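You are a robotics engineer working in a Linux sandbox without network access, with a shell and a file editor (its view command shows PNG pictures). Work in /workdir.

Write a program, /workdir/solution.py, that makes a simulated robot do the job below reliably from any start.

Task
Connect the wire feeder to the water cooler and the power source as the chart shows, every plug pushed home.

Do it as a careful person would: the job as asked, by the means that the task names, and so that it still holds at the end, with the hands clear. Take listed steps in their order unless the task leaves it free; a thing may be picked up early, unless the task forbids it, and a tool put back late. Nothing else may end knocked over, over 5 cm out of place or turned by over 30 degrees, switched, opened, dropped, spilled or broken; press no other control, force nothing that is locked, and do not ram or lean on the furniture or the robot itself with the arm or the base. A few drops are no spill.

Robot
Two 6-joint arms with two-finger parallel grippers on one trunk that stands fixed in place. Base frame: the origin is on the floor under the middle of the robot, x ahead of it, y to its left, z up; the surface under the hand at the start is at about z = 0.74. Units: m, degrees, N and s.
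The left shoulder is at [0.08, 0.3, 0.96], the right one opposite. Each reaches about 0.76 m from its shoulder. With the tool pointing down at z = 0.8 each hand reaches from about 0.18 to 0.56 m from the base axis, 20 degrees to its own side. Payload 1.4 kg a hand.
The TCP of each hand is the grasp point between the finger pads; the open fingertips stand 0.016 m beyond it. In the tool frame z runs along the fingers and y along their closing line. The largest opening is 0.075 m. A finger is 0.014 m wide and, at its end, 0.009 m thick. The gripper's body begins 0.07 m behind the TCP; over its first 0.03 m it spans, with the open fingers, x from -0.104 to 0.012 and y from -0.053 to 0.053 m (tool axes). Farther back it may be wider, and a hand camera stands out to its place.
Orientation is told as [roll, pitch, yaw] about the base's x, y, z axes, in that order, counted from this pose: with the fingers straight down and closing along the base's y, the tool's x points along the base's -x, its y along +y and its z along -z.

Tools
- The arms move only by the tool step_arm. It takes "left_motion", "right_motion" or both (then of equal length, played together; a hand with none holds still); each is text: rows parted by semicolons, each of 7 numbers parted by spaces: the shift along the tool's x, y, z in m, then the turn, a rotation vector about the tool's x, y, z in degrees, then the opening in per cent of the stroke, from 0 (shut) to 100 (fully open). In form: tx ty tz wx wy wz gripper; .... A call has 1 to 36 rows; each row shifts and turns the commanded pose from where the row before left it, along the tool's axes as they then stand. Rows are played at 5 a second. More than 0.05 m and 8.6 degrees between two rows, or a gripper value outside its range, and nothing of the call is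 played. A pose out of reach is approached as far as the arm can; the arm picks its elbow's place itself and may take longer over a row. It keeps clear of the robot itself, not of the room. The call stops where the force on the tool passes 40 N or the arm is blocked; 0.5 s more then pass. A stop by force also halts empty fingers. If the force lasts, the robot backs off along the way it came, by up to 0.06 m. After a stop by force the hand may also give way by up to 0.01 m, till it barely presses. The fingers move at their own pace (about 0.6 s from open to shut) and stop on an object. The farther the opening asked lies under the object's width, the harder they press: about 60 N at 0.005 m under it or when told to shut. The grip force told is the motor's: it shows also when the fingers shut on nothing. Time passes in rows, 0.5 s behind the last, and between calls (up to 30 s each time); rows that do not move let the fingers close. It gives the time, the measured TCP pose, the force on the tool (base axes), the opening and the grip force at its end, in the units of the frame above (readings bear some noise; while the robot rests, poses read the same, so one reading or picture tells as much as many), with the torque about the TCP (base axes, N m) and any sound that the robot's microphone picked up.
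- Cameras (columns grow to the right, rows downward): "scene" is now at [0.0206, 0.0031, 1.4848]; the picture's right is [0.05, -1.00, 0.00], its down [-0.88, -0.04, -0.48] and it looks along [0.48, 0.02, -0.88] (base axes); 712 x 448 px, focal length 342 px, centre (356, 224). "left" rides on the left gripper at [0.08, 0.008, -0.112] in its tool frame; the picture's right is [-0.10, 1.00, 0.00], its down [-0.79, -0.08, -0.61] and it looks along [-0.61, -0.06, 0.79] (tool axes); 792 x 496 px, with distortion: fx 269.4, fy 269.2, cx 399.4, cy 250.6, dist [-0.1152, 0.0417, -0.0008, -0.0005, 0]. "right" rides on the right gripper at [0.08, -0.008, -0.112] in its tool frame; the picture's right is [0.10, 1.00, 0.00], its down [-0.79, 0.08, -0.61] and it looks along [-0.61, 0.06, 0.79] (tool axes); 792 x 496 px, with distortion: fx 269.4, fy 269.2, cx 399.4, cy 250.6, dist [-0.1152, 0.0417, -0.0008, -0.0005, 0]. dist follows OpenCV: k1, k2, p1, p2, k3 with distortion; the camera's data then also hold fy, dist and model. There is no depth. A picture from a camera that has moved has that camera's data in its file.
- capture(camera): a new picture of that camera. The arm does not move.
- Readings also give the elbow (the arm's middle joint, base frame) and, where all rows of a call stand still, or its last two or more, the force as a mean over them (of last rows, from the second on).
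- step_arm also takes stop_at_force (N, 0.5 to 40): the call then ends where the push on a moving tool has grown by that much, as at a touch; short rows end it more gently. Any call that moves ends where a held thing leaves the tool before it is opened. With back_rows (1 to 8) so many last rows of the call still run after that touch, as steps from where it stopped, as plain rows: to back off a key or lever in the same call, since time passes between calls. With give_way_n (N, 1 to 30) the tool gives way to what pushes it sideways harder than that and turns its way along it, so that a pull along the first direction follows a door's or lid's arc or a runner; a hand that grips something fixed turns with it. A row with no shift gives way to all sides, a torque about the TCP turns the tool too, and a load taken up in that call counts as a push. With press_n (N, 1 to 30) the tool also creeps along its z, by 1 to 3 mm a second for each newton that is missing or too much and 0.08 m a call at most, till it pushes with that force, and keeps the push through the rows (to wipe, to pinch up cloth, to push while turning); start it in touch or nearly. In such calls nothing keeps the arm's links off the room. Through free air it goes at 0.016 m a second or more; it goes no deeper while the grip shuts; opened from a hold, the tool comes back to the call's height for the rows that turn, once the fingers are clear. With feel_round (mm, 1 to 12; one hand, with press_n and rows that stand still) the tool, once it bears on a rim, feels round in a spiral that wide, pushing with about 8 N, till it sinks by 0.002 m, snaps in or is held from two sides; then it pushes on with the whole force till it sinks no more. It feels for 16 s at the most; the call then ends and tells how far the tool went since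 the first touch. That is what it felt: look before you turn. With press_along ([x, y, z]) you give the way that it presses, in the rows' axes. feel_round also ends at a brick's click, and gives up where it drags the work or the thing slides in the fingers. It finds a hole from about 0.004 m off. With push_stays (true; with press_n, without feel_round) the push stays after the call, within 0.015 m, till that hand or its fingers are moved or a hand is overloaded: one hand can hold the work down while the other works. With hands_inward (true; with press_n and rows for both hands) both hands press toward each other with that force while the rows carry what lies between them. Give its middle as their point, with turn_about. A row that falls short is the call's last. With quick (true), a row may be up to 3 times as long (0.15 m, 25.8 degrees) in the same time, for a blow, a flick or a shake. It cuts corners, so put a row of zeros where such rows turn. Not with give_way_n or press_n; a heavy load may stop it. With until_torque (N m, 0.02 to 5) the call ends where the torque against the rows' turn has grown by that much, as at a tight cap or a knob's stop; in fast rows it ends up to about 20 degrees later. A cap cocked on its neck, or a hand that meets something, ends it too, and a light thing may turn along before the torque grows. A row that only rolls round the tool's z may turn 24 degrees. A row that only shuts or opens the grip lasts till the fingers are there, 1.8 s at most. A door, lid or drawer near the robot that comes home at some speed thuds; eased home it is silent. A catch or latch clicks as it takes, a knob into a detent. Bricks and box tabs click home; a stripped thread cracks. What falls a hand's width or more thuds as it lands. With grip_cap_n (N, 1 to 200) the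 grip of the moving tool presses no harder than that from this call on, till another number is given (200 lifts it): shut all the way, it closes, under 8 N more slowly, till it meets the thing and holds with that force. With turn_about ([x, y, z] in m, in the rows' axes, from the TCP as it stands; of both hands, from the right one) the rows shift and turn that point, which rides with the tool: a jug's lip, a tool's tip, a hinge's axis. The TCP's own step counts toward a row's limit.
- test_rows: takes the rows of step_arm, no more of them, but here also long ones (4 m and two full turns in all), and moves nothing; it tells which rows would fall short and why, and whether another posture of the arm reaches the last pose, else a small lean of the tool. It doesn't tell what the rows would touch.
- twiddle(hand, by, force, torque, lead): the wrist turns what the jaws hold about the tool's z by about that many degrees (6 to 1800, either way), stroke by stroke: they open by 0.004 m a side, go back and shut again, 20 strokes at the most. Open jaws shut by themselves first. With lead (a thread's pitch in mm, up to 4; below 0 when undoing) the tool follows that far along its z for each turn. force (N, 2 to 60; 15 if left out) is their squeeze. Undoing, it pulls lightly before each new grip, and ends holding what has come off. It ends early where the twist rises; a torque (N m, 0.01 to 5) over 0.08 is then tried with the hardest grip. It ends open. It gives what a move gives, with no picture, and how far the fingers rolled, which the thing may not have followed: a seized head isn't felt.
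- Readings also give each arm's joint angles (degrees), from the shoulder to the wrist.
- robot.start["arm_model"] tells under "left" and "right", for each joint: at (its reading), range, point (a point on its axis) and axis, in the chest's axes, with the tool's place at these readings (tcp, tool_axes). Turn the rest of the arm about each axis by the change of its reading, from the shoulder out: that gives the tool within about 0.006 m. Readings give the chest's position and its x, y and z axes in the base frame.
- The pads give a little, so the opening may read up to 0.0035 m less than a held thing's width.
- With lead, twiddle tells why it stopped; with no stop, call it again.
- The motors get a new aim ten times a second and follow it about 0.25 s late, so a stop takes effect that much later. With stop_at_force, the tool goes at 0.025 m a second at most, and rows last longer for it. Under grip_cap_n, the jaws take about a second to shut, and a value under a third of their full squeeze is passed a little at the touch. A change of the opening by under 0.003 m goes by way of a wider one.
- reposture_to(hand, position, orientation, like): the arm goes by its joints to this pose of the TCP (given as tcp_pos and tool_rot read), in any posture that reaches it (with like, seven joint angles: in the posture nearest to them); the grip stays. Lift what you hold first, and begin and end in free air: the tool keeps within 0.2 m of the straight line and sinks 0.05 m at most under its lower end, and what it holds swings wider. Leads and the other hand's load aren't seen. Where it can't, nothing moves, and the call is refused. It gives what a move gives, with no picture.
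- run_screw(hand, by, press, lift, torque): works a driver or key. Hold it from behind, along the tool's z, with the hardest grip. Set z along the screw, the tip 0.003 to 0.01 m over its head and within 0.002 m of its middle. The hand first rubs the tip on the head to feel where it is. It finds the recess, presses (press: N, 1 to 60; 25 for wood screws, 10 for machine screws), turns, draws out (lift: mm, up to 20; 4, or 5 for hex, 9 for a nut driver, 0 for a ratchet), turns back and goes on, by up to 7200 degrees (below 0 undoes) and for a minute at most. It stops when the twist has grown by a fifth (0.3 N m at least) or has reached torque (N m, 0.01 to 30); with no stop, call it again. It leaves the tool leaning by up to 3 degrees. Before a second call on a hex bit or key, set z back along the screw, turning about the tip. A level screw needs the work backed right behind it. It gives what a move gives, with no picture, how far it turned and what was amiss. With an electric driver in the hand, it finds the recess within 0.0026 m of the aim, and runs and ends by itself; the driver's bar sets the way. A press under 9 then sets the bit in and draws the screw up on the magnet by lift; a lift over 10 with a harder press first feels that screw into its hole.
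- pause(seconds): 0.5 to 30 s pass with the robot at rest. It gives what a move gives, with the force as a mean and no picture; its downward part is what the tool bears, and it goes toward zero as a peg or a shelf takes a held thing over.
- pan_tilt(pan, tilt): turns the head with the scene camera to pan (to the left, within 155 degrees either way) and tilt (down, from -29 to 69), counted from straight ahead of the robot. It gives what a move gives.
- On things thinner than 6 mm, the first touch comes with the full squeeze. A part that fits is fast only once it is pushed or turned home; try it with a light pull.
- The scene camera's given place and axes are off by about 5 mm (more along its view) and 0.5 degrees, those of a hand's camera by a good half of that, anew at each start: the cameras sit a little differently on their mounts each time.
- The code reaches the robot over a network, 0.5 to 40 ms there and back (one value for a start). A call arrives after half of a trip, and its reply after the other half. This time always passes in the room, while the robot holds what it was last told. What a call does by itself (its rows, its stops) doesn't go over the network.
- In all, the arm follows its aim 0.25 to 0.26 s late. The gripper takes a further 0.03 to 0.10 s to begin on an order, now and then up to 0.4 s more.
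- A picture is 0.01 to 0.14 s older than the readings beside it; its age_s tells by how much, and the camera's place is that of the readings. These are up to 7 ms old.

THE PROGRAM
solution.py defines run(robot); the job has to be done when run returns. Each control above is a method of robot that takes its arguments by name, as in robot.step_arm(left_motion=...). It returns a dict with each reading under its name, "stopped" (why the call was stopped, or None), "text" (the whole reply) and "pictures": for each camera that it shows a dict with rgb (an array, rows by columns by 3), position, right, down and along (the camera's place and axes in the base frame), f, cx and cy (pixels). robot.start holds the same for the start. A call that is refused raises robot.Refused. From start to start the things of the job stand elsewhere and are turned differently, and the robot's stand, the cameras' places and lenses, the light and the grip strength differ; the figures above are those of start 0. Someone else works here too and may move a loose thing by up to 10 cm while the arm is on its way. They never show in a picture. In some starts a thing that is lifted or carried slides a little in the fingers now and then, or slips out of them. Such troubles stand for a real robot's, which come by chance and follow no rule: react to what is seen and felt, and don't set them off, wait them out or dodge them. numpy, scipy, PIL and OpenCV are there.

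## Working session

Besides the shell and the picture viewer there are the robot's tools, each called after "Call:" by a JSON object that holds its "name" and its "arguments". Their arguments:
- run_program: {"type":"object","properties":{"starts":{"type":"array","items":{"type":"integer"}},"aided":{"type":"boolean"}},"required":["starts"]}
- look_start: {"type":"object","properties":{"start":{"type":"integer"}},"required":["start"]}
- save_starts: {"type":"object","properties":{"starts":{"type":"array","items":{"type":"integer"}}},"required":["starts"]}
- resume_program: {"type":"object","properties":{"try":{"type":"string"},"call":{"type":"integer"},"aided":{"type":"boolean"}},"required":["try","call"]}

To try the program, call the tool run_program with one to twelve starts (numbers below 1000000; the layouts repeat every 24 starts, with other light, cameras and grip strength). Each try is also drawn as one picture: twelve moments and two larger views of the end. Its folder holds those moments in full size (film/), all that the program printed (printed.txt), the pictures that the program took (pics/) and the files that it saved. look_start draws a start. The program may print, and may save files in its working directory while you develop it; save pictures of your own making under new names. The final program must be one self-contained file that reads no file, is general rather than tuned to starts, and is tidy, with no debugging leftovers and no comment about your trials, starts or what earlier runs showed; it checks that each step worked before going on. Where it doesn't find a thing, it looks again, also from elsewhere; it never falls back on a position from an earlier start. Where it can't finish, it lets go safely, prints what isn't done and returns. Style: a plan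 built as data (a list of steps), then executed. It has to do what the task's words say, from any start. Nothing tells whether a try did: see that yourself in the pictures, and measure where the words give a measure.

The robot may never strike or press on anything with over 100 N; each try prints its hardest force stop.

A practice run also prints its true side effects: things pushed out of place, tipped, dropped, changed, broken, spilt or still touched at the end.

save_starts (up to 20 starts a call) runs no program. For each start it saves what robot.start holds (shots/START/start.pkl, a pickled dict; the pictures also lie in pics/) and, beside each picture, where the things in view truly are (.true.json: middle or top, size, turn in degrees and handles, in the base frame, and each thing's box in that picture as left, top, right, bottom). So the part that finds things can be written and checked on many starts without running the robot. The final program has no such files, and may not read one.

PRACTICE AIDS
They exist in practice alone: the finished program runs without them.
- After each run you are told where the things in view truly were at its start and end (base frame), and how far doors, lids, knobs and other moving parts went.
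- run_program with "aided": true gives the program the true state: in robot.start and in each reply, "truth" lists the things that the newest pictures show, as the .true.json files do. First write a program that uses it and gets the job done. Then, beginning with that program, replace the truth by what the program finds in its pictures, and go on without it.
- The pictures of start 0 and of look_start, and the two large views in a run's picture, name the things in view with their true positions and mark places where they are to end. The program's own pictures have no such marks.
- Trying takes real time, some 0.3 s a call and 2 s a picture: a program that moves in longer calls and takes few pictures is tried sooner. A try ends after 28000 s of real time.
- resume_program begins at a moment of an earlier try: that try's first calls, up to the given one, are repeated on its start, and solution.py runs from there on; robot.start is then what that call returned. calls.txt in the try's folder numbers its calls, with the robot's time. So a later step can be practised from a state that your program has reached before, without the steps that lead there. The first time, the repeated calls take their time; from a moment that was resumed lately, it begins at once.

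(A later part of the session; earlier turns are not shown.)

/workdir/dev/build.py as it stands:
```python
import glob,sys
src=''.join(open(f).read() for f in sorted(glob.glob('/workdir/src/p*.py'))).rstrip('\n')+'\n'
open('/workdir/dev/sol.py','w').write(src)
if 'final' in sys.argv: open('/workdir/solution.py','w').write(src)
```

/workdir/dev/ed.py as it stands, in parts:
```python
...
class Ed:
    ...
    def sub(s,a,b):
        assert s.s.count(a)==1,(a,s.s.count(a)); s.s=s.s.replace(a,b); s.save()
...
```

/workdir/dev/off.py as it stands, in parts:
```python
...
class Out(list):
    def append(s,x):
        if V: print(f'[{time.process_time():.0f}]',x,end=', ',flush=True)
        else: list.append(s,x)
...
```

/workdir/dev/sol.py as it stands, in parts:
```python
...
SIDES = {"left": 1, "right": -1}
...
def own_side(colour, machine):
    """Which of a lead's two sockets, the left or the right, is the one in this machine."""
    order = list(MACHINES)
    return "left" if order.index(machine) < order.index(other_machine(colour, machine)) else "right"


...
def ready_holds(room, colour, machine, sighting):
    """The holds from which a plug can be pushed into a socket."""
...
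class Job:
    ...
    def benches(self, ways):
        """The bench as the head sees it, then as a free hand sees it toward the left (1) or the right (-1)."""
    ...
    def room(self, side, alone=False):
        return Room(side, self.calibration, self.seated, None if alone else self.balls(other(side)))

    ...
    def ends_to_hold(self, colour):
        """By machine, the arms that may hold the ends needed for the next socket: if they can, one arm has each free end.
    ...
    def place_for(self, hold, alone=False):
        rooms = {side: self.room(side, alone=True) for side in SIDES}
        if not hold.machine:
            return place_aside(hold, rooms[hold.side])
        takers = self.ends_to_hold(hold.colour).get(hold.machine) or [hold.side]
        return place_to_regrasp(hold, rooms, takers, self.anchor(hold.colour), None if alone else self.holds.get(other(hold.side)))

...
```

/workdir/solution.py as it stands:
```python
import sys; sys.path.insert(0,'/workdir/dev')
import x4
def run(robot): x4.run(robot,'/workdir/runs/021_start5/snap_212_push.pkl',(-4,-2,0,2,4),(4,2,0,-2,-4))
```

```bash
cd /workdir; cat src/p5*.py; cat dev/harness.py; cat dev/off.py
```

```text
# ------------------------------------------------------------------------------ moving the arms

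PARKED = np.array([0, -15, 78, 62, 90, 0]) * DEG
JOINT_LEVER = np.array([0.4, 0.45, 0.35, 0.25, 0.2, 0.12])
ROW_SHIFT, ROW_TURN = 0.048, 8.4 * DEG
FINGER_COUNT = 2 * len(FINGER_BALLS)


class Setback(Exception):
    """Something did not work out; the step can be tried again."""


def other(side):
    return "left" if side == "right" else "right"


def rows_needed(start, end):
    cosine = (np.sum(start.axes * end.axes, (-2, -1)) - 1) / 2
    return np.maximum(np.linalg.norm(end.at - start.at, axis=-1) / ROW_SHIFT,
                      np.arccos(np.clip(cosine, -1, 1)) / ROW_TURN)


class Body:
    """The robot's readings and commands. Its poses are as the arms read them, not calibrated."""

    def __init__(self, robot):
        self.robot = robot
        self.popped = False
        self.note(robot.start)
        self.aim = dict(self.read)
        self.grip = {side: STROKE for side in SIDES}

    def note(self, reply):
        self.read, self.opening, self.force = {}, {}, {}
        for side in SIDES:
            turned = Rotation.from_euler("xyz", reply[side + "_tool_rot"], degrees=True).as_matrix()
            self.read[side] = Pose(np.array(reply[side + "_tcp_pos"], float), turned @ np.diag([-1.0, 1, -1]))
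            self.opening[side] = float(reply[side + "_opening"])
            self.force[side] = np.array(reply[side + "_contact_force"], float)
        self.heard = " ".join(line for line in reply["text"].splitlines() if line.startswith("heard"))
        self.popped |= "pop" in self.heard

    def play(self, paths, pace=1.0, rest=0, **options):
        """Takes the commanded poses, in step, along straight lines through the paths, then rests for some rows."""
        rows = {side: [] for side in paths}
        for poses in zip(*paths.values()):
            count = int(max(rows_needed(self.aim[side], pose) for side, pose in zip(paths, poses)) / pace) + 1
            for side, pose in zip(paths, poses):
                line = self.aim[side].toward(pose, np.linspace(0, 1, count + 1))
                steps = line[:-1].inverse() @ line[1:]
                rows[side] += list(np.column_stack([steps.at, turn_vector(steps.axes) / DEG]))
                self.aim[side] = pose
        texts = {side: [" ".join(f"{value:.5f}" for value in (*row, min(100 * self.grip[side] / STROKE, 100)))
                        for row in rows[side] + [np.zeros(6)] * rest] for side in paths}
        for first in range(0, max(map(len, texts.values())), 36):
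            try:
                reply = self.robot.step_arm(**{side + "_motion": ";".join(texts[side][first:first + 36]) for side in paths}, **options)
                self.note(reply)
                trouble = reply["stopped"]
            except self.robot.Refused as refusal:
                trouble = f"refused: {refusal}"
            if trouble:
                self.aim.update({side: self.read[side] for side in paths})
                raise Setback(f"a move was {trouble}")

    def move(self, paths, **options):
        """Like play, but counted from where the tools have got to, which takes out their lag."""
        self.aim.update({side: self.read[side] for side in paths})
        self.play(paths, **options)

    def set_grip(self, side, opening):
        self.grip[side] = opening
        self.play({side: []}, rest=2)


def gap_between(balls, far_balls):
    """How much farther apart two arms are than they have to be."""
    (centres, radii), (far_centres, far_radii) = balls, far_balls
    apart = np.linalg.norm(centres[..., ::2, None, :] - far_centres[..., None, ::2, :], axis=-1)
    return (apart - radii[::2, None] - far_radii[::2]).min((-2, -1)) - 0.03


def socket_outlet(calibration, colour, machine):
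    """Where the cable leaves a plug that sits in this socket."""
    lead = LEADS[colour]
    return calibration.socket(machine, colour) @ level(lead.pin - lead.length, 0, 0, np.pi)


def hanging_loop(first, last):
    """Points along the drooping cable between two outlets."""
    t = np.linspace(0, 1, 24)[:, None]
    arm = 0.75 * (CABLE_LENGTH - 0.7 * np.linalg.norm(first.at - last.at))
    bulge = 3 * t * (1 - t) * arm * ((1 - t) * first.ahead + t * last.ahead)
    return first.at + t * t * (3 - 2 * t) * (last.at - first.at) + bulge - 0.05 * (4 * t * (1 - t)) ** 1.5 * UP


class Room:
    """What one arm has to keep clear of: firm things, the other arm's balls, and the leads that hang from their sockets."""

    def __init__(self, side, calibration, seated, far_balls=None):
        self.side, self.calibration, self.far_balls = side, calibration, far_balls
        self.firm = [*calibration.boxes(seated), *TRUNK, *SHOULDERS,
                     Box(calibration.panel("cooler"), (-0.5, WALL + 0.02, -1), (1, 1, 1))]
        outlets = [[socket_outlet(calibration, *end) for end in seated if end[0] == colour] for colour in LEADS]
        self.loops = np.vstack([-UP] + [hanging_loop(ends[0], ends[-1]) for ends in outlets if ends])

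    def leeway(self, q):
        """How far the joints are from their limits, counted as a gap."""
        read = self.calibration.read_joints(self.side, q)
        return 0.15 * np.minimum(read - JOINT_RANGE[:, 0], JOINT_RANGE[:, 1] - read).min(-1) - overstretched(q)

    def reaches(self, tools):
        return self.leeway(self.calibration.joints(self.side, tools)) > 0.002

    def least_turn(self, angles, tools_at):
        """For many tool poses that depend on an angle: the smallest that lets the arm reach at ease, and its merit."""
        angles = np.array(angles) * DEG
        leeway = np.array([self.leeway(self.calibration.joints(self.side, tools_at(angle))) for angle in angles])
        merit = np.where(leeway > 0.002, np.minimum(leeway - 0.014, 0), -1) - 0.012 * np.abs(angles)[:, None]
        return angles[merit.argmax(0)], merit.max(0)

    def clearance(self, q, opening):
        """The least gap between the arm and anything firm."""
        centres, radii = self.calibration.balls(self.side, q, opening)
        gap = np.min([box.distance(centres) for box in self.firm], 0)
        gap[..., -len(WRIST_BALLS) - 9:] -= 0.006
        gap[..., -2:] += 0.05
        over_bench = centres[..., 2] - TABLE + 0.03 * (np.arange(len(radii)) < FINGER_COUNT)
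        least = np.minimum((np.minimum(gap, over_bench) - radii).min(-1), self.leeway(q))
        return least if self.far_balls is None else np.minimum(least, gap_between((centres, radii), self.far_balls))

    def clearance_at(self, tools, opening):
        return self.clearance(self.calibration.joints(self.side, tools), opening)

    def gap_to_loops(self, tools, balls):
        """The least gap between the hanging leads and some balls (x, y, z, radius) that ride on the tool."""
        return (distances(tools.points(balls[:, :3]), self.loops).min(-1) - balls[:, 3]).min(-1) - 0.012


@dataclass
class Mover:
    """An arm about to move. Its load is some points, in the tool's frame, on a lead that it carries: the first on the cable."""
    room: Room
    opening: float
    load: np.ndarray


class Router:
    """Finds clear ways for one arm or for both. Joint angles have one row for each mover.

    Where two movers carry a lead, or one does and its other end is tied to a place, the ends stay within the tether's length.
    """

    def __init__(self, movers, ties, tether):
        self.movers, self.ties, self.tether = movers, ties, tether
        self.calibration = movers[0].room.calibration
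        self.sides = [mover.room.side for mover in movers]

    def tools(self, q):
        return [self.calibration.tool(side, q[..., i, :]) for i, side in enumerate(self.sides)]

    def joints(self, tools):
        return np.stack([self.calibration.joints(side, tool) for side, tool in zip(self.sides, tools)], -2)

    def gaps(self, q):
        """Columns of gaps that must stay open, followed by each mover's gap to the lying and hanging leads."""
        firm, soft, ties = [], [], list(self.ties)
        for i, (mover, tool) in enumerate(zip(self.movers, self.tools(q))):
            firm.append(mover.room.clearance(q[:, i], mover.opening))
            balls = np.vstack([hand_balls(mover.opening), np.column_stack([mover.load, np.full(len(mover.load), 0.02)])])
            low = (tool.points(balls[:, :3])[..., 2] - balls[:, 3]).min(1) - TABLE - 0.025
            soft.append(np.minimum(mover.room.gap_to_loops(tool, balls), low) + 0.01)
            if len(mover.load):
                carried = tool.points(mover.load)
                firm.append(np.min([carried[..., 2] - TABLE] + [box.distance(carried) - 0.008 for box in mover.room.firm], 0)[:, 1:].min(1))
                ties.append(carried[:, 0])
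        if len(self.movers) == 2:
            firm.append(gap_between(*(self.calibration.balls(side, q[:, i], 0.03) for i, side in enumerate(self.sides))))
        if len(ties) == 2:
            firm.append(self.tether - np.linalg.norm(ties[0] - ties[1], axis=-1))
        return np.stack(firm + soft, -1)

    def climb_out(self, q):
        """The joint angles straight above these, for each mover as far up as is clear and is needed."""
        count, heights = len(self.movers), []
        for i in range(count):
            lifts = 0.01 * np.arange(15)[:, None] * (np.arange(count) == i)
            gap = self.gaps(self.joints([tool.moved(lift[:, None] * UP) for tool, lift in zip(self.tools(q), lifts.T)]))
            fine = (gap >= np.minimum(gap[0] - 0.003, 0.012))[:, :-count].all(1) & np.r_[True, gap[:-1, i - count] < 0.02]
            heights.append(0.01 * max(np.argmin(np.r_[fine, False]) - 1, 0))
        return self.joints([tool.moved(height * UP) for tool, height in zip(self.tools(q), heights)])

    def straight(self, start, goal, shares):
        """Joint angles along the way on which the tools go straight."""
        return self.joints([a.toward(b, shares) for a, b in zip(self.tools(start), self.tools(goal))])

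    def rows_between(self, start, goal):
        rows = max(rows_needed(a, b) for a, b in zip(self.tools(start), self.tools(goal)))
        return self.straight(start, goal, np.linspace(0, 1, int(np.ceil(rows / 0.9 - 0.001)) + 1))[1:]

    def route(self, start, goal):
        """Joint angles, a row apart, along a clear way that rises out of the leads and sinks among them upright."""
        rise, descent = self.climb_out(start), self.climb_out(goal)
        for margin, mind_leads in ((0.02, True), (0.012, True), (0.012, False), (0.005, False)):
            detour = self.detour(rise, descent, margin, mind_leads)
            if detour is not None:
                corners = [start, rise, *detour, descent, goal]
                return np.vstack([self.rows_between(a, b) for a, b in zip(corners[:-1], corners[1:])])
        raise Setback("there is no clear way")

    def vias(self, start, goal):
        """Random joint angles round the way that is straight in the joints, and round the one that is straight in the room."""
        shares = RANDOM.uniform(size=200)
        vias = RANDOM.permutation(np.vstack([start + shares[:, None, None] * (goal - start), self.straight(start, goal, shares)]))
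        vias += RANDOM.uniform(0, 0.7, (400, 1, 1)) ** 3 * (PARKED - vias) * [0, 1, 1, 1, 0, 0]
        return vias + RANDOM.uniform(0, 0.25, (400, 1, 1)) ** 2 * RANDOM.normal(size=vias.shape) / JOINT_LEVER

    def detour(self, start, goal, margin, mind_leads):
        """Corners between two sets of joint angles that keep the gaps open by a margin, except near the ends; or None."""
        def distance(a, b):
            return np.linalg.norm((a - b) * JOINT_LEVER, axis=-1).max(-1)

        ends = np.array([start, goal])
        at_ends = self.gaps(ends)

        def clear(q):
            wanted = np.minimum((at_ends + 0.1 * distance(q[:, None], ends)[..., None]).min(1) - 0.003, margin)
            wanted[:, -len(self.movers):] -= 0.007 if mind_leads else 1
            return (self.gaps(q) >= wanted).all(1)

        def passable(a, b):
            line = self.straight(a, b, np.linspace(0, 1, int(distance(a, b) / 0.015) + 3))
            return (np.abs(np.diff(line, axis=0)) < 20 * DEG).all() and clear(line).all()

        for lift in (0, 0.03, 0.06, 0.09):
            over_start, over_goal = self.joints([tool.moved(lift * UP) for tool in self.tools(ends)])
            if passable(over_start, over_goal) and passable(start, over_start) and passable(over_goal, goal):
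                return [over_start, over_goal]
        vias = self.vias(start, goal)
        nodes = np.vstack([ends, vias[clear(vias)][:40]])
        cost = distance(nodes[:, None], nodes) ** 1.2 + 0.02
        checked = set()
        for _ in range(80):
            onward = dijkstra(cost, indices=1, return_predecessors=True)[1]
            if onward[0] < 0:
                break
            chain = [0]
            while chain[-1] != 1:
                chain.append(onward[chain[-1]])
            for a, b in set(zip(chain[:-1], chain[1:])) - checked:
                if not passable(nodes[a], nodes[b]):
                    cost[a, b] = cost[b, a] = np.inf
                    break
                checked.add((a, b))
            else:
                return nodes[chain[1:-1]]
        return None


"""dev harness: logs calls, snapshots the job; solution.py sets options and calls run"""
import sys,pickle,time,copy,functools,traceback,io,builtins
sys.path.insert(0,'/workdir/dev')
import sol; from sol import *
np.set_printoptions(precision=4,suppress=True,linewidth=200)
class Proxy:
    def __init__(s,robot,n=0):
        s.r=robot; s.start=robot.start; s.Refused=robot.Refused; s.n=n; s.log=[]; s.last=robot.start; s.truth=robot.start.get('truth')
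    def __getattr__(s,name):
        if name.startswith('__'): raise AttributeError(name)
        def call(**kw):
            r=getattr(s.r,name)(**kw); s.n+=1
            if 'time_s' in r: s.last=r
            if 'truth' in r and name=='capture': s.truth=r['truth']
            s.log.append((s.n,name,kw,{k:v for k,v in r.items() if k!='pictures'}))
            for l in r['text'].split('\n'):
                if l and not l.startswith(('left_','right_','time_s','chest','head','truth','left joints','right joints','picture','stops so')) and name!='capture': say('   |',l[:120])
            return r
        return call
P=None; LOG=[None]; FAIL=[]
def say(*a):
    if LOG[0] is None: LOG[0]=open('log.txt','w')
    print(f'[{P.n} {P.last["time_s"]:.0f}s]',*a,file=LOG[0],flush=True)
def told(*a): say('!!',*a); FAIL.append(a)
class Pk(pickle.Pickler):
    def persistent_id(s,o):
        if o is P: return 'robot'
        if isinstance(o,(Bench,View)): return 'none'
class Un(pickle.Unpickler):
    def persistent_load(s,i): return P if i=='robot' else None
def snap(job,tag,extra=None):
    with open(f'snap_{P.n:03d}_{tag}.pkl','wb') as f: Pk(f).dump((job,extra))
def load(f): return Un(open(f,'rb')).load()
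def wrap(cls,name,before=None,after=None):
    f=getattr(cls,name)
    def g(self,*a,**k):
        if before: before(self,*a,**k)
        r=f(self,*a,**k)
        if after: after(self,r,*a,**k)
        return r
    setattr(cls,name,g)
def tplug(colour,near):
    c=[t for t in (P.truth or []) if t['name']==colour+' plug' and 'centre' in t]
    return min(c,key=lambda t:np.linalg.norm(np.array(t['centre'])-near)) if c else None
def cmp(colour,plug):
    c=plug.at-plug.ahead*LEADS[colour].length/2; t=tplug(colour,c)
    return '' if t is None else "T(%.0f %.1f %.1f)"%tuple((np.array(t['centre'])-c)@plug.axes*1e3)+f" tilt {t['tilt']}"
def fr(p):
    q=JOB[0].calibration.panel('feeder').inverse()@p; return f'{-q.at[0]*100:.0f}/{q.at[1]*100:+.0f}@{q.heading/DEG:.0f}'
def hs(h): return f"{h.side[0].upper()}{'!' if h.ready else '~'}{h.machine[0] if h.machine else '*'+h.colour} {fr(h.spine)} s{h.behind*1e3:.0f}{' flip' if h.flip else ''} l{h.lean/DEG:.0f} r{h.roll/DEG:.0f} m{h.merit*1e3:.0f} match {h.sighting.match:.2f}"
def ts(side,tool):
    j=JOB[0]; p=tool@j.holds[side].in_hand; return f'{side[0].upper()} {fr(p)} h{(p.at[2]-TABLE)*100:.0f}'+(f' dip{-np.arcsin(p.ahead[2])/DEG:.0f}' if p.ahead[2]<-0.1 else '')
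VERB=[0]
def hooks():
    sol.print=told
    wrap(Job,'choose_hold',after=lambda j,h,*a:h or say('nohold')); wrap(Job,'pick_up',before=lambda j,h:say('hold',hs(h),cmp(h.colour,h.sighting.plug)))
    wrap(Job,'aim_again',after=lambda j,h,h0:(AIM.__setitem__(0,h),say('aimed' if h is not h0 else 'BLIND',np.round((h0.spine.inverse()@h.spine).at[:2]*1e3,1),f'{(h.spine.heading-h0.spine.heading)/DEG:.1f}',cmp(h.colour,h.spine@level(h.behind,0,0,0)) if h.ready else '')))
    def grip(b,r,side,o):
        if o==0:
            j=JOB[0]; h=AIM[0]; t=h.tools_at(h.spine)[0]; e=t.inverse()@j.tool(side); say('shut',b.opening[side],'F',b.force[side],'tool err',np.round((j.tool(side).at-t.at)@h.spine.axes*1e3,1),np.round(turn_vector(e.axes)/DEG,1))
    wrap(Body,'set_grip',after=grip)
    def lk(j,v,cam,*a,**k):
        if cam!='scene':
            d=j.drift[cam]; t=j.calibration.true_tool(cam,j.body.read[cam])
            if VERB[0]>1 or not v.anchored: say('look',cam,v.anchored,'drift',np.round(((d@t).at-t.at)*1e3,1),np.round(turn_vector(d.axes)/DEG,2),np.round(j.calibration.state[Calibration.SLOTS[cam]][:6]/DEG,1))
        elif not v.anchored: say('look scene',v.anchored)
        snap(j,'look',(cam,v.pose))
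    wrap(Job,'look',after=lk)
    def ph(p):
        j=p.job; side,mouth,held=p.side,p.mouth,p.plug; h=j.holds[side]; snap(j,'push',(side,h.lead,mouth,held)); PUSH[:]=[side,mouth,held]; say('push',side[0].upper()+h.machine[0],'roll',round(np.arcsin(mouth.axes[2,1])/DEG),'held',np.round((nominal_plug(h.lead).inverse()@held).at*1e3,1),cmp(h.colour,j.tool(side)@held))
    def done(*a):
        if TIPS: say('   tips',''.join(TIPS))
        PUSH.clear(); TIPS.clear()
    wrap(Push,'run',before=ph,after=done); wrap(Push,'find_rim',after=lambda p,r:TIPS.append(' rim %.1f'%(r*1e3))); wrap(Push,'drive',before=lambda p,r:TIPS.append(' [%.1f %.1f %.1f:'%((p.tip[0]-r)*1e3,*p.tip[1:]*1e3)),after=lambda p,d,r:TIPS.append(' =%.1f]'%(d*1e3)))
    def pl(b,r,paths,*a,**k):
        if PUSH and TIPS and TIPS[-1][-1] in ':)':
            side=PUSH[0]; TIPS.append('(%.1f %.1f %.1f %.0fN)'%(*((JOB[0].tool(side)@PUSH[2]).at-PUSH[1].at)@spin(2,PUSH[1].heading)*1e3,-b.force[side]@PUSH[1].ahead))
    wrap(Body,'play',after=pl)
    wrap(Job,'free_hands',before=done)
    def go(j,goals):
        if set(goals)&set(j.holds): say('carry',' '.join(ts(s,t) for s,t in goals.items()))
    wrap(Job,'go',before=go)
    wrap(Job,'put_down',before=lambda j,h:say('down',h.side[0].upper()))
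    wrap(Job,'draw_straight',before=lambda j,h:say('draw',h.side[0].upper()))
    wrap(Job,'get_bearings',after=lambda j,r:say('arms',j.arms,'mounted',j.mounted))
    def cn(j,colour):
        if sum(c==colour for c,_ in j.seated)<2: say('==',colour,f'real {time.time()-T0:.0f}')
    def ch(j,colour):
        snap(j,'step',colour)
        if time.time()-T0>LIMIT[0]: raise TimeoutError
    wrap(Job,'next_move',before=ch)
    def att(j,action,*a):
        def g(*a):
            try: action(*a)
            except ValueError: traceback.print_exc(file=LOG[0]); raise
        return oatt(j,g,*a)
    oatt=Job.attempt; Job.attempt=att
    wrap(Job,'connect',before=cn); wrap(Job,'lay_out',before=cn)
    wrap(Job,'__init__',after=lambda j,*a:JOB.__setitem__(0,j))
AIM=[None]
JOB=[None];TIPS=[];PUSH=[];T0=time.time();LIMIT=[1e9]
def start(robot,resume=None,verbose=0):
    global P
    VERB[0]=verbose; hooks()
    P=Proxy(robot,int(resume.split('snap_')[1].split('_')[0]) if resume else 0)
    if resume: JOB[0],extra=load(resume); return JOB[0],extra
    return None,None
def judge(job):
    P.capture(camera='scene'); out=[]
    for colour,lead in LEADS.items():
        for m,_ in CHART[colour]:
            s=job.calibration.socket(m,colour); c=s.at+s.ahead*(lead.pin-lead.length/2); t=tplug(colour,c)
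            e=None if t is None else (np.array(t['centre'])-c)@s.axes*1e3
            ok=e is not None and np.abs(e).max()<5; say('end',colour,m,(colour,m) in job.seated,None if e is None else e.round(1))
            if not ok or (colour,m) not in job.seated: out.append(colour+'/'+m[0])
    return out
def run(robot,verbose=1,limit=1200):
    LIMIT[0]=limit; start(robot,None,verbose)
    try: sol.run(P)
    except TimeoutError: print('TIMEOUT')
    except Exception: traceback.print_exc(file=LOG[0]); print(traceback.format_exc()[-400:])
    finally:
        miss=judge(JOB[0]) if P.truth else '?'; print('seated',len(JOB[0].seated),'missing',miss,'setbacks',len(FAIL),f'real {time.time()-T0:.0f} cpu {time.process_time():.0f}'); finish()
def finish(): pickle.dump(P.log,open('log.pkl','wb'))
"""offline: the whole job with ideal arms and a follow-the-leader rope. off.py [-v] starts"""
import sys; sys.path.insert(0,'/workdir/dev')
from e1 import *
import sol, harness as H, pickle, time, re
V='-v' in sys.argv
STEP=0.01
class FB:
    def __init__(s,W): s.W=W; s.im={}
    def plugs(s,lead):
        c=[k for k in LEADS if LEADS[k] is lead][0]; return [(s.W.plug(c,e),0.7) for e in (0,1) if (c,e) not in s.W.fixed]
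    def sighting(s,lead,plug,match):
        c=[k for k in LEADS if LEADS[k] is lead][0]; r=s.W.rope[c]
        if np.linalg.norm(r[0]-plug.at[:2])>0.01: r=r[::-1]
        on=np.arange(lead.pin+0.014,lead.length-0.004,0.008); behind=np.r_[on,lead.length+SPINE_STEP*np.arange(1,37)]
        S=np.arange(len(r))*STEP; f=lambda b:np.stack([np.interp(b,S,r[:,0]),np.interp(b,S,r[:,1])],-1)
        p=f(behind); d=f(behind-0.01)-f(behind+0.01)
        p[:len(on)]=plug.at[:2]-on[:,None]*plug.ahead[:2]; d[:len(on)]=plug.ahead[:2]
        return Sighting(plug,match,level(p[:,0],p[:,1],TABLE+np.where(behind<lead.length,lead.radius,lead.cable_radius),np.arctan2(d[:,1],d[:,0])),behind,np.ones(len(behind),bool),s)
    def lost_ends(s,lead): return []
    def shows(s,look,points):
        if look not in s.im:
            im=-np.ones((1000,1000),np.float32)
            for c in LEADS:
                if LEADS[c].look==look: cv2.polylines(im,[np.rint(s.W.rope[c]*500+[200,500]).astype(np.int32)],False,1.0,5)
            s.im[look]=im
        return sample(s.im[look],points[...,:2]*500+[200,500])
    clutter=Bench.clutter; ends=Bench.ends
    def lies_on(s,u,uc,l,lc):
        k=lambda x:[c for c in LEADS if LEADS[c] is x][0]
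        return distances(uc[:,:2],lc[:,:2]).min()<0.004 and list(CHART).index(k(u))<2<=list(CHART).index(k(l))
class World:
    def __init__(s,n,job):
        T={}
        for cam in('scene','left','right'):
            for t in truth(n,cam): T[(t['name'],tuple(np.round(t.get('centre',[0]),2)))]=t
        F=job.calibration.panel('feeder'); s.rope={}; s.fixed={}
        for c,l in LEADS.items():
            ps=sorted([np.array(k[1][:2]) for k in T if k[0]==c+' plug'],key=lambda p:-p@F.axes[:2,1])
            if len(ps)<2: ps=[ps[0]+0.52*F.axes[:2,1],ps[0]]
            m=(ps[0]+ps[-1])/2; d=unit(ps[-1]-ps[0]); N=round((CABLE_LENGTH+2*l.length)/STEP)+1
            s.rope[c]=m+(np.arange(N)-(N-1)/2)[:,None]*STEP*d
    def fine(s,c): r=s.rope[c]; return np.vstack([r,(r[1:]+r[:-1])/2])
    def plug(s,c,e):
        r=s.rope[c][::1-2*e]; d=r[0]-r[6]; return level(*r[0],TABLE+LEADS[c].radius,np.arctan2(d[1],d[0]))
    def drag(s,c,e,spine,behind):
        r=s.rope[c][::1-2*e]; k=max(round(behind/STEP)+3,9)
        r[:k]=spine.at[:2]+(behind-np.arange(k)*STEP)[:,None]*unit(spine.ahead[:2])
        if (c,1-e) in s.fixed:
            a,b=r[k-1].copy(),r[-9].copy(); ta=unit(r[k-1]-r[k-2]); tb=unit(r[-8]-r[-9]); t=np.linspace(0,1,len(r)-9-k+2)[:,None]; L=len(t)*STEP*1.1
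            r[k-1:-8]=(2*t**3-3*t**2+1)*a+(t**3-2*t**2+t)*L*ta+(3*t**2-2*t**3)*b+(t**3-t**2)*L*tb
        else:
            for i in range(k,len(r)): r[i]=r[i-1]+STEP*unit(unit(r[i]-r[i-1])+0.15*unit(r[i-1]-r[i-2]))
class Out(list):
    def append(s,x):
        if V: print(f'[{time.process_time():.0f}]',x,end=', ',flush=True)
        else: list.append(s,x)
def run(n):
    class R: Refused=Exception
    r=R(); r.start=pickle.load(open(f'/workdir/shots/{n}/start.pkl','rb')); job=Job(r); H.JOB[0]=job; job.arms=list(SIDES)
    job.look('scene',r.start['pictures']['scene']); st=true_state(n); job.calibration.state[:9]=np.where(st!=0,st,job.calibration.state[:9]); W=World(n,job); out=Out(); B=job.body; rows=[0]
    for s in SIDES: B.read[s]=forward(s,PARKED)
    def end(h):
        if not hasattr(h.sighting,'e'): h.sighting.e=int(np.linalg.norm(W.rope[h.colour][0]-h.sighting.plug.at[:2])>0.02)
        return h.sighting.e
    def play(paths,**k):
        for poses in zip(*paths.values()):
            rows[0]+=1
            for s,p in zip(paths,poses):
                a=B.read[s]
                for t in (0.33,0.66,1):
                    B.read[s]=B.aim[s]=a.toward(p,t); h=job.holds.get(s)
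                    W.fixed={**{(c,int(own_side(c,m)=='right')):1 for c,m in job.seated},**{(x.colour,end(x)):1 for x in job.holds.values()}}
                    if h: W.drag(h.colour,end(h),job.tool(s)@h.in_hand,h.behind)
    B.play=play; cur=[None]
    def grip(s,o): B.grip[s]=o; B.opening[s]=o or 2*cur[0].radius-0.002
    B.set_grip=grip
    job.look=lambda *a,**k:None
    def bench(cam):
        W.fixed={**{(c,int(own_side(c,m)=='right')):1 for c,m in job.seated},**{(x.colour,end(x)):1 for x in job.holds.values()}}; return FB(W)
    job.bench=bench
    def aim(h): end(h); cur[0]=h; out.append(H.hs(h).split(' match')[0] if V else H.hs(h)[:2]); return h
    job.aim_again=aim
    def push(p): job.glide(p.side,p.tool_at(job.holds[p.side].lead.pin*INWARD/MM)); out.append('IN')
    Push.run=push
    go=job.go
    def go2(goals):
        if V and set(goals)&set(job.holds): out.append('>'+' '.join(H.ts(s,t) for s,t in goals.items()))
        go(goals)
    job.go=go2
    ds=job.draw_straight; job.draw_straight=lambda h:(out.append('draw'),ds(h))
    sol.MOVES=16; sol.print=lambda *a:out.append('!!'+a[0][-14:])
    t=time.process_time()
    for a,*d in make_plan()[1:13]:
        if a!='uncover': out.append(('\n  ' if V else '| ')+d[0])
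        getattr(job,a)(*d)
    print(n,len(job.seated),f'{time.process_time()-t:.0f}s rows {rows[0]}',(', ' if V else ' ').join(out),flush=True)
for n in sys.argv[1:]:
    if n!='-v': run(int(n))
```

```bash
cd /workdir; cat src/p1*.py
```

```text
"""Connect the wire feeder to the water cooler and the power source as the chart shows.

The job is a list of steps (see make_plan), one for each plug. Lengths are in metres and angles in
radians. The arms' readings are some degrees off, so every picture of the machines' front panels
also refines a calibration, and all planning is done in the calibrated frame.
"""
from contextlib import suppress
from dataclasses import dataclass, field, replace

import cv2
import numpy as np
from scipy.sparse.csgraph import dijkstra
from scipy.spatial.transform import Rotation

MM = 1e-3
DEG = np.pi / 180
UP = np.array([0.0, 0.0, 1.0])

# ------------------------------------------------------------------------------ the things

TABLE = 0.74
SOCKET_ROW = TABLE + 0.055
WALL = 0.32  # from the middle of the cooler to the bench's left end

# The chart: each lead joins two sockets, which are ringed in its colour.
CHART = {
    "blue": (("feeder", "IN"), ("cooler", "OUT")),
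    "red": (("feeder", "OUT"), ("cooler", "IN")),
    "green": (("feeder", "GAS"), ("power", "GAS")),
    "grey": (("feeder", "CTRL"), ("power", "CTRL")),
    "black": (("feeder", "PLUS"), ("power", "PLUS")),
}


@dataclass
class Design:
    """A machine. Places on its front panel are in mm: to the right of its middle, and above its
    lower row of sockets."""
    width: float
    depth: float
    top: float
    paint: str
    sockets: dict
    screws: tuple
    band: tuple
    prints: tuple = ()
    knobs: tuple = ()


MACHINES = {
    "cooler": Design(0.17, 0.24, 0.94, "blue", {"blue": (-40, 0), "red": (40, 0)},
                     screws=(72, -33, 99.5), band=(-78, 78, 111, 137),
                     prints=tuple((-56, 56, v - 2.3, v + 2.3) for v in (56, 65, 74.2, 83.3, 92.3))),
    "feeder": Design(0.29, 0.27, 0.94, "",
                     {"blue": (-110, 0), "red": (-55, 60), "green": (0, 0), "grey": (55, 60),
                      "black": (110, 0)},
                     screws=(131, -33, 99), band=(-136.5, 136.5, 110, 136.5)),
    "power": Design(0.20, 0.30, 0.96, "red", {"green": (-62, 0), "grey": (0, 60), "black": (62, 0)},
                    screws=(86, -33, 118), band=(-92, 92, 127.7, 155),
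                    prints=((-75.6, -31.4, 95.3, 116.4),), knobs=((56, 103),)),
}
RING_RADIUS = 19.3 * MM


@dataclass
class Lead:
    """A lead and how its plugs are held. The parts of a plug run from its tip backward, each as
    (start, end, radius at the start, radius at the end, look) in mm; the last is the cable."""
    parts: tuple
    radius: float
    pin: float
    hold_at: float
    lean: float

    @property
    def length(self):
        return self.parts[-1][0] * MM

    @property
    def cable_radius(self):
        return self.parts[-1][2] * MM

    @property
    def look(self):
        return self.parts[-1][4]


def hose(colour):
    return Lead(((0, 14, 3.5, 3.5, "brass"), (14, 23, 8.3, 8.3, "brass"), (23, 56, 9, 9, colour),
                 (56, 68, 4.5, 4.5, colour)), 9 * MM, 14 * MM, 53 * MM, 47 * DEG)


LEADS = {
    "blue": hose("blue"),
    "red": hose("red"),
    "green": hose("green"),
    "grey": Lead(((0, 14, 8.5, 8.5, "neutral"), (14, 46, 11.7, 11.7, "light"), (46, 62, 8.5, 6, "dark"),
                  (62, 74, 4.5, 4.5, "light")), 12 * MM, 14 * MM, 50 * MM, 48.5 * DEG),
    "black": Lead(((0, 20, 6, 6, "brass"), (20, 64, 12.5, 12.5, "dark"), (64, 82, 9.7, 6.5, "dark"),
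                   (82, 94, 5, 5, "dark")), 13 * MM, 20 * MM, 62 * MM, 46 * DEG),
}
CABLE_LENGTH = 0.444

# ------------------------------------------------------------------------------ geometry


def unit(v):
    return v / np.linalg.norm(v, axis=-1, keepdims=True)


def spin(axis, angle):
    """Rotation matrices about one coordinate axis."""
    angle = np.asarray(angle, float)
    i, j = (axis + 1) % 3, (axis + 2) % 3
    m = np.zeros(angle.shape + (3, 3))
    m[..., axis, axis] = 1
    m[..., i, i] = m[..., j, j] = np.cos(angle)
    m[..., j, i] = np.sin(angle)
    m[..., i, j] = -np.sin(angle)
    return m


def turn(vector):
    return Rotation.from_rotvec(vector).as_matrix()


def turn_vector(matrix):
    return Rotation.from_matrix(matrix).as_rotvec()


def apply(axes, v):
    return (axes @ np.asarray(v, float)[..., None])[..., 0]


def grid(*ranges):
    """All combinations of the given values, one to a row."""
    return np.stack(np.meshgrid(*ranges, indexing="ij"), -1).reshape(-1, len(ranges))


@dataclass
class Pose:
    """A place and three axes (the matrix's columns), or an array of them."""
    at: np.ndarray
    axes: np.ndarray

    def __post_init__(self):
        if self.at.shape != self.axes.shape[:-1]:
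            shape = np.broadcast_shapes(self.at.shape, self.axes.shape[:-1])
            self.at, self.axes = np.broadcast_to(self.at, shape), np.broadcast_to(self.axes, shape + (3,))

    def __matmul__(self, other):
        return Pose(self.at + apply(self.axes, other.at), self.axes @ other.axes)

    def __getitem__(self, index):
        return Pose(self.at[index], self.axes[index])

    def inverse(self):
        back = np.swapaxes(self.axes, -1, -2)
        return Pose(-apply(back, self.at), back)

    def points(self, local):
        return self.at[..., None, :] + np.asarray(local, float) @ np.swapaxes(self.axes, -1, -2)

    def moved(self, shift):
        return Pose(self.at + shift, self.axes)

    def nudged(self, twist):
        """Shifted and turned by six numbers in its own axes."""
        return self @ Pose(np.asarray(twist, float)[..., :3], turn(np.asarray(twist, float)[..., 3:]))

    def toward(self, other, share):
        share = np.asarray(share, float)[..., None]
        return Pose(self.at + share * (other.at - self.at),
                    self.axes @ turn(share * turn_vector(self.axes.T @ other.axes)))

    @property
    def ahead(self):
        return self.axes[..., 0]

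    @property
    def heading(self):
        return np.arctan2(self.axes[..., 1, 0], self.axes[..., 0, 0])


def distances(points, others):
    """From each point to each of the others."""
    squares = np.square(points).sum(-1)[..., None] + np.square(others).sum(-1) - 2 * points @ others.T
    return np.sqrt(squares.clip(0))


def level(x, y, z, heading):
    x, y, z, heading = np.broadcast_arrays(x, y, z, heading)
    return Pose(np.stack([x, y, z], -1).astype(float), spin(2, heading))


def on_panel(places):
    """Panel places (mm) in the panel's frame, whose x points into the machine."""
    places = np.asarray(places, float) * MM
    return np.stack([0 * places[..., 0], -places[..., 0], places[..., 1]], -1)


def tool_axes(heading, lean, roll=0.0):
    """Fingers down, leaning toward the heading and rolled about it; the jaws close across it."""
    return spin(2, heading) @ spin(0, roll) @ spin(1, np.pi - np.asarray(lean, float))


@dataclass
class Box:
    pose: Pose
    low: tuple
    high: tuple

    def distance(self, points):
        middle, half = np.add(self.high, self.low) / 2, np.subtract(self.high, self.low) / 2
        out = np.abs((points - self.pose.at) @ self.pose.axes - middle) - half
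        return np.linalg.norm(np.maximum(out, 0), axis=-1) + np.minimum(out.max(-1), 0)

    def hit_by(self, origin, rays):
        """How far each ray goes before it enters the box (infinite if it misses)."""
        origin = (origin - self.pose.at) @ self.pose.axes
        rays = rays @ self.pose.axes + 1e-9
        a, b = (self.low - origin) / rays, (self.high - origin) / rays
        enter, leave = np.minimum(a, b).max(-1), np.maximum(a, b).min(-1)
        return np.where((enter < leave) & (enter > 0), enter, np.inf)


# ------------------------------------------------------------------------------ the robot

SIDES = {"left": 1, "right": -1}
STROKE = 0.075
UPPER_ARM, FOREARM, FOREARM_BEND, WRIST_LINK = 0.26405, 0.25224, 13.76 * DEG, 0.0741
WRIST_TO_TCP = np.array([0.0441, 0.0, 0.1662])
JOINT_RANGE = np.array([[-140, 140], [-88, 118], [21, 175], [-88, 88], [2, 178], [-118, 118]]) * DEG
JOINT_STIFFNESS = np.array([400, 400, 400, 20, 20, 20])
BASE = level(0, 0, 0, 0)
TRUNK = (Box(BASE, (-0.09, -0.44, 0.805), (0.16, 0.44, 0.862)),
         Box(BASE, (-0.12, -0.12, 0.0), (0.10, 0.12, 0.81)),
         Box(BASE, (-0.12, -0.05, 0.86), (0.03, 0.05, 1.40)))
SHOULDERS = tuple(Box(level(0.06, 0.3 * way, 0.86, 0), (-0.05, -0.05, 0), (0.06, 0.05, 0.1)) for way in (-1, 1))

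# Balls (x, y, z, radius in mm, tool frame) that fill one finger, from its pad, and the gripper.
FINGER_BALLS = MM * np.array([
    (0, 4, 11, 7), (-2, 7, -10, 9), (-22, 6, -10, 8), (-4, 12, -36, 12), (-28, 12, -36, 12),
    (-50, 8, -34, 9), (-1, 17, -56, 9), (-45, 17, -56, 9), (-70, 8, -47, 8), (-93, 5, -56, 8),
    (-93, 18, -56, 8)])
GRIPPER_BALLS = MM * np.array(
    [(x, y, -74, 11) for x in (-6, -35, -64, -92) for y in (-43, -15, 15, 43)]
    + [(-88, 0, -92, 16), (-44, 0, -105, 30), (-44, 0, -140, 30), (-44, 0, -175, 30),
       (20, 0, -118, 8), (50, 0, -118, 8), (85, 0, -118, 16)])
WRIST_BALLS = MM * np.array(
    [(x, 22 * np.cos(a), 22 * np.sin(a), 16) for x in (-60, -88) for a in np.arange(6) * np.pi / 3]
    + [(-45, 0, -40, 22), (0, -15, -74, 36), (0, 15, -74, 36)])


def skeleton(side, q):
    """The shoulder, the forearm's frame at the elbow, the wrist's frame and the tool."""
    q1, q2, q3, q4, q5, q6 = np.moveaxis(np.asarray(q, float), -1, 0)
    plane = spin(2, -q1)
    shoulder = np.array([0.06, 0.3 * SIDES[side], 0.96]) + 0.02 * plane[..., 0]
    elbow = Pose(shoulder + UPPER_ARM * (plane @ spin(1, q2))[..., 2], plane @ spin(1, q2 + q3))
    wrist_axes = plane @ spin(1, q2 + q3 + q4)
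    wrist = Pose(elbow.at + FOREARM * (plane @ spin(1, q2 + q3 - FOREARM_BEND))[..., 2]
                 + WRIST_LINK * wrist_axes[..., 2], wrist_axes)
    axes = wrist_axes @ spin(0, np.pi / 2 - q5) @ spin(2, -q6)
    return shoulder, elbow, wrist, Pose(wrist.at + axes @ WRIST_TO_TCP, axes)


def forward(side, q):
    return skeleton(side, q)[-1]


def backward(side, tool):
    """The joint angles for a tool pose, elbow up. Where it is too far away, the elbow is stretched beyond its range."""
    wrist = tool.at - tool.axes @ WRIST_TO_TCP - [0.06, 0.3 * SIDES[side], 0.96]
    azimuth = np.arctan2(wrist[..., 1], wrist[..., 0])
    m = spin(2, -azimuth) @ tool.axes
    pitch = np.arctan2(m[..., 0, 2], m[..., 2, 2]) % (2 * np.pi)
    out = np.hypot(wrist[..., 0], wrist[..., 1]) - 0.02 - WRIST_LINK * np.sin(pitch)
    up = wrist[..., 2] - WRIST_LINK * np.cos(pitch)
    bend = np.arccos(np.clip((out ** 2 + up ** 2 - UPPER_ARM ** 2 - FOREARM ** 2) / (2 * UPPER_ARM * FOREARM), -1, 1))
    q2 = np.arctan2(out, up) - np.arctan2(FOREARM * np.sin(bend), UPPER_ARM + FOREARM * np.cos(bend))
    q3 = bend + FOREARM_BEND
    return np.stack([-azimuth, q2, q3, pitch - q2 - q3, np.pi / 2 + np.arcsin(np.clip(m[..., 1, 2], -1, 1)),
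                     -np.arctan2(m[..., 1, 0], m[..., 1, 1])], -1)


def overstretched(q):
    return q[..., 2] < FOREARM_BEND + 1e-6


def hand_balls(opening):
    finger = FINGER_BALLS + [0, opening / 2, 0, 0]
    return np.vstack([finger, finger * [1, -1, 1, 1], GRIPPER_BALLS])


def arm_balls(side, q, opening):
    """Centres and radii of balls that fill an arm: the hand's first, the upper arm's last."""
    shoulder, elbow, wrist, tool = skeleton(side, q)
    hand = hand_balls(opening)
    forearm = [(-0.06, 0, z) for z in (0.2, 0.15, 0.1, 0.05)] + [(-0.02, 0, 0)]
    upper = shoulder[..., None, :] + np.array([[0.8], [0.6], [0.4], [0.2]]) * (elbow.at - shoulder)[..., None, :]
    centres = [tool.points(hand[:, :3]), wrist.points(WRIST_BALLS[:, :3]), elbow.points(forearm), upper]
    radii = [hand[:, 3], WRIST_BALLS[:, 3], [0.035, 0.035, 0.038, 0.055, 0.068], [0.04] * 4]
    return np.concatenate(centres, -2), np.concatenate(radii)
```

```bash
cd /workdir; cat dev/ed.py; python3 - <<'E'
import sys; sys.path.insert(0,'dev')
from ed import Ed
e=Ed('p7')
e.sub('''        way = SIDES[own_side(colour, machine)]
        for bench in self.benches([way]''','''        way = SIDES[own_side(colour, machine)]
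        free = [side for side in (takers if len(self.ends_to_hold(colour)) == 2 else self.arms) if side not in self.holds]
        for bench in self.benches([way]''')
e.sub('''                rooms = {side: self.room(side) for side in self.arms if side not in self.holds}
''','''                rooms = {side: self.room(side) for side in free}
''')
e.sub('''for side in takers for hold in ready_holds(rooms[side]''','''for side in free if side in takers for hold in ready_holds(rooms[side]''')
E
python3 - <<'E'
p='/workdir/dev/off.py'; s=open(p).read()
s=s.replace("    ds=job.draw_straight;","""    pd=job.put_down
    def pd2(h):
        if V: out.append('down%s(%.0f|%.0f)'%(h.side[0].upper(),job.place_for(h).merit*1e3,job.place_for(h,True).merit*1e3) if h.machine else 'down')
        pd(h)
    job.put_down=pd2
    ds=job.draw_straight;""")
open(p,'w').write(s)
E
python3 dev/build.py; cat > dev/f.sh <<'E'
sed -E 's/\[[0-9]+\] //g; s/ r0//g; s/ h7//g; s/ s(53|50|62) l4.//g'
E
(OMP_NUM_THREADS=1 timeout 500 python3 dev/off.py -v 5 | sh dev/f.sh > /tmp/o5.txt &  OMP_NUM_THREADS=1 timeout 500 python3 dev/off.py -v 7 | sh dev/f.sh > /tmp/o7.txt; wait); cat /tmp/o5.txt /tmp/o7.txt
```

```text
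import glob
class Ed:
    def __init__(s,p): s.p=p if '/' in p else glob.glob(f'/workdir/src/{p}_*.py')[0]; s.s=open(s.p).read()
    def sub(s,a,b):
        assert s.s.count(a)==1,(a,s.s.count(a)); s.s=s.s.replace(a,b); s.save()
    def cut(s,a,b,new):
        i=s.s.index(a); j=s.s.index(b,i) if b else len(s.s); s.s=s.s[:i]+new+s.s[j:]; s.save()
    def save(s): open(s.p,'w').write(s.s)

  black, L~f 24/+20@90 s34 flip l0 m2, draw, >L 22/+52@90, R~p 24/-2@-90 s34 flip l0 m2, downR(18|13), >R 21/-36@-90 h8 L 21/+17@90 h8, R!p 21/-32@-90 m14, downR(20|20), >R 21/-43@-90 h8 L 21/+5@90 h8, downL(19|19), >L 22/+48@90 h8, L!f 22/+44@90 m14, R~p 21/-1@-89 s106 flip l0 m-10, downL(21|21), >L 22/+47@90 h8 R 22/+7@-90 h8, downR(18|18), >R 21/-41@-100, R!p 22/-44@-100 m14, L~f 22/+1@91 s106 flip l0 m-1, downR(20|18), >R 19/-45@-85 h8 L 23/-5@95 h8, downL(21|21), >L 22/+45@90, L!f 22/+48@90 m14, R~p 22/+3@-90 s106 flip l0 m-1, downL(20|19), >L 22/+43@90 h8 R 22/+3@-90 h8, downR(18|18), >R 21/-41@-100, R!p 22/-44@-100 m14, downR(18|18), >R 19/-43@-80 h8, L~*blue 6/-4@-86 s140 l20 r15 m-7, down, >L 11/-3@-96, 
  green, L~f 4/+13@81 s92 flip l0 r30 m-8, draw, >L 22/+46@90, R~p 6/+5@-85 s28 flip l-20 r-15 m-2, downR(9|13), >R 11/-34@-85 L 15/+8@95, R!p 11/-31@-85 m9, downR(16|16), >R 23/-46@-85 L 26/-8@95, downL(21|21), >L 22/+47@90, L!f 22/+49@90 m14, R~p 25/+0@-93 s28 flip l0 m3, downL(20|19), >L 22/+44@90 R 22/+0@-90, downR(11|12), >R 13/-52@-110, R!p 12/-49@-110 m14, L~f 20/-2@99 s28 flip l0 m-15, downR(17|16), >R 23/-50@-85 L 27/-6@95, downL(17|17), >L 22/+47@90, L!f 22/+43@90 m14, R~p 26/-6@-92 s28 flip l0 m3, downL(21|21), >L 22/+48@90 R 22/+4@-90, downR(12|11), >R 13/-52@-110, R!p 12/-49@-110 m14, downR(16|16), >R 23/-44@-80, 
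  grey, L~f 19/+4@95 s86 flip l0 m-13, draw, >L 22/+48@90, R~p 20/+12@-86 s122 flip l0 m-2, downR(8|9), >R 11/-27@-85 L 14/+7@95, R!p 10/-33@-85 r7 m11, downR(3|10), >R 11/-48@-90 h8 L 11/-10@90 h8 dip30, downL(19|19), >L 22/+47@90, L!f 22/+50@90 r7 m12, R~p 14/+1@-80 s28 flip l0 m3, downL(17|16), >L 22/+44@90 h8 R 22/-1@-90 h8, downR(10|10), >R 13/-52@-110 h8, R!p 12/-49@-110 r-7 m12, L~f 20/-1@98 s28 flip l0 m-11, downR(10|12), >R 9/-48@-80 h8 L 17/-3@100 h8, downL(15|15), >L 22/+47@90 h8, L!f 22/+44@90 r7 m12, R~p 17/-0@-83 s86 flip l-20 m-1, downL(18|18), >L 22/+46@90 h8 R 22/+7@-90 h8, downR(9|8), >R 11/-51@-100, R!p 12/-53@-100 r-7 m12, downR(12|12), >R 9/-48@-90 h8, 
  red, L~c 18/+33@91 s28 flip l-20 m2, downL(21|21), >L 22/+53@90, 
  blue, L~c 9/+31@94 s28 flip l0 r15 m-1, draw, >L 22/+52@90, R~f 8/+5@-101 s28 flip l0 r-15 m-1, downR(7|7), >R 11/-26@-80 L 19/+21@100, R!f 11/-23@-80 m14, downR(13|7), >R 11/-30@-90 L 11/+14@90, downL(14|14), >L 14/+47@90, L!c 14/+43@90 m14, R~f 11/-0@-89 s80 flip l-20 m-1, downL(16|19), >L 14/+38@90 R 14/-0@-90, downR(7|7), >R 11/-29@-80, R!f 11/-31@-80 m14, L~c 14/+18@90 s28 flip l0 m3, downR(12|7), >R 11/-28@-85 L 15/+16@95, downL(14|14), >L 14/+47@90, L!c 14/+43@90 m14, R~f 13/-6@-85 s28 l0 m3, downL(13|19), >L 14/+38@90 R 14/-5@-90 dip15, downR(8|7), >R 14/-50@-120, R!f 14/-49@-120 m14, downR(7|7), >R 15/-52@-110, 
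  red, L~c 22/+51@90 s36 flip l-20 m2, draw, >L 22/+52@90, R~f 17/+3@-89 s28 flip l0 m3, downR(3|-1), >R 17/-36@-85 L 21/+11@95, R!f 17/-33@-85 m11, downR(-2|6), >R 23/-52@-90 L 23/-10@90 h6 dip30, downL(19|19), >L 18/+52@90, L!c 18/+49@90 m14, R~f 22/+0@-94 s28 flip l0 m3, downL(21|21), >L 22/+48@90 R 22/+4@-90, downR(-1|-1), >R 17/-38@-90, R!f 17/-35@-90 m9, L~c 22/+14@92 s28 flip l0 m3, downR(9|4), >R 23/-52@-85 L 27/-8@95, downL(17|17), >L 22/+47@90, L!c 22/+43@90 m14, R~f 26/-6@-93 s28 flip l0 m3, downL(21|21), >L 22/+48@90 R 22/+4@-90, downR(-1|-1), >R 17/-38@-90, R~f 17/-37@-90 s28 l0 m3, downR(5|6), >R 23/-54@-70, 5 0 192s rows 2272 

  black, L~f 26/+20@93 s34 flip l0 m2, draw, >L 22/+52@110, R~p 25/-2@-87 s34 flip l0 m2, downR(19|19), >R 23/-48@-90 h8 L 23/+5@90 h8, R!p 23/-44@-90 m14, downL(-11|14), >L 24/+37@105 h8 R 12/-9@-75 dip30, L!f 23/+33@105 m14, >L 9/-11@0 h6 R 24/-46@-90, IN, >R 8/-35@5 h6, IN, 
  green, L~f 12/+9@100 s28 flip l0 r15 m-1, draw, >L 22/+52@110, R~p 12/+3@-76 s28 flip l20 m2, downR(14|14), >R 21/-48@-90 L 23/+0@90, R!p 23/-45@-90 m14, downR(19|17), >R 23/-48@-90 L 23/-4@90, downL(13|13), >L 20/+49@110, L!f 19/+46@110 m14, R~p 22/-2@-94 s28 flip l0 m-8, downL(21|21), >L 22/+49@90 R 22/+5@-90, downR(18|18), >R 23/-48@-90, R!p 23/-45@-90 m14, L~f 22/-1@89 s80 flip l0 m0, downR(19|17), >R 23/-48@-90 L 23/-9@90, downL(17|17), >L 18/+48@100, L!f 18/+50@100 m14, R~p 21/+15@-95 s164 flip l20 m-7, downL(20|21), >L 22/+43@90 R 22/+13@-90, downR(18|18), >R 23/-37@-90, R~p 23/-49@-90 s28 l0 m3, downR(18|18), >R 21/-46@-80, 
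  grey, L~f 20/+10@93 s28 flip l0 m3, draw, >L 22/+52@110, R~p 20/+7@-89 s86 flip l20 m-1, downR(14|11), >R 17/-49@-95 L 13/-5@85, R!p 17/-51@-95 r7 m12, downR(15|12), >R 15/-52@-90 h8 L 15/-7@90 h8, downL(11|11), >L 20/+49@110 h8, L!f 19/+46@110 r7 m12, R~p 16/-3@-87 s28 flip l20 m-12, downL(18|18), >L 22/+49@90 h8 R 22/+4@-90 h8, downR(10|10), >R 17/-54@-110 h8, R!p 16/-51@-110 r-7 m12, L~f 20/-10@96 s98 flip l20 m-2, downR(14|11), >R 13/-52@-90 h8 L 13/-14@90 h8, downL(13|13), >L 20/+44@110, L!f 22/+48@110 r7 m12, R~p 15/-0@-84 s36 flip l0 m2, downL(17|17), >L 24/+49@90 h8 R 24/+5@-90 h8, downR(11|11), >R 17/-56@-100 h8, R~p 17/-55@-100 s28 l0 m3, downR(12|12), >R 13/-54@-90 h8, 
  red, L!c 17/+27@95 r7 m12, downL(21|21), >L 22/+49@90, 
  blue, L!c 13/+43@99 r-7 m12, draw, >L 22/+52@90, R~f 7/+8@-81 s28 flip l20 r-15 m-2, downL(18|19), >L 16/+49@90 R 16/+5@-90, downR(7|7), >R 9/-56@-110, R!f 8/-53@-110 m14, L~c 14/-5@97 s28 flip l20 m2, downR(10|10), >R 21/-52@-90 L 21/-8@90, downL(10|10), >L 16/+45@110, L!c 15/+42@110 m14, R~f 19/-1@-96 s80 flip l0 m0, downL(18|19), >L 24/+33@90 R 24/-6@-90, downR(8|12), >R 9/-51@-90, R!f 9/-53@-90 m14, L~c 22/-6@101 s28 flip l0 m3, downR(10|10), >R 21/-52@-90 L 21/-8@90, downL(13|13), >L 16/+48@100, L!c 16/+44@100 m14, R~f 19/+2@-96 s92 flip l40 m-2, downL(19|19), >L 24/+33@90 R 24/-5@-90, downR(4|4), >R 17/-50@-110, 
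  red, L!c 22/+50@90 m14, draw, >L 22/+52@90, R~f 15/+5@-85 s28 flip l20 m2, downL(20|19), >L 22/+45@90 R 22/+1@-90, downR(7|7), >R 7/-56@-100, R!f 7/-53@-100 m10, L~c 13/-5@112 s28 flip l20 m2, downL(-11|11), >L 24/+39@110 R 9/-2@-70 dip30, L!c 23/+36@110 m14, >R 8/+6@0 h12 L 24/+38@100, IN, >L 7/+22@-0 h6, IN, 7 4 152s rows 1791 
```

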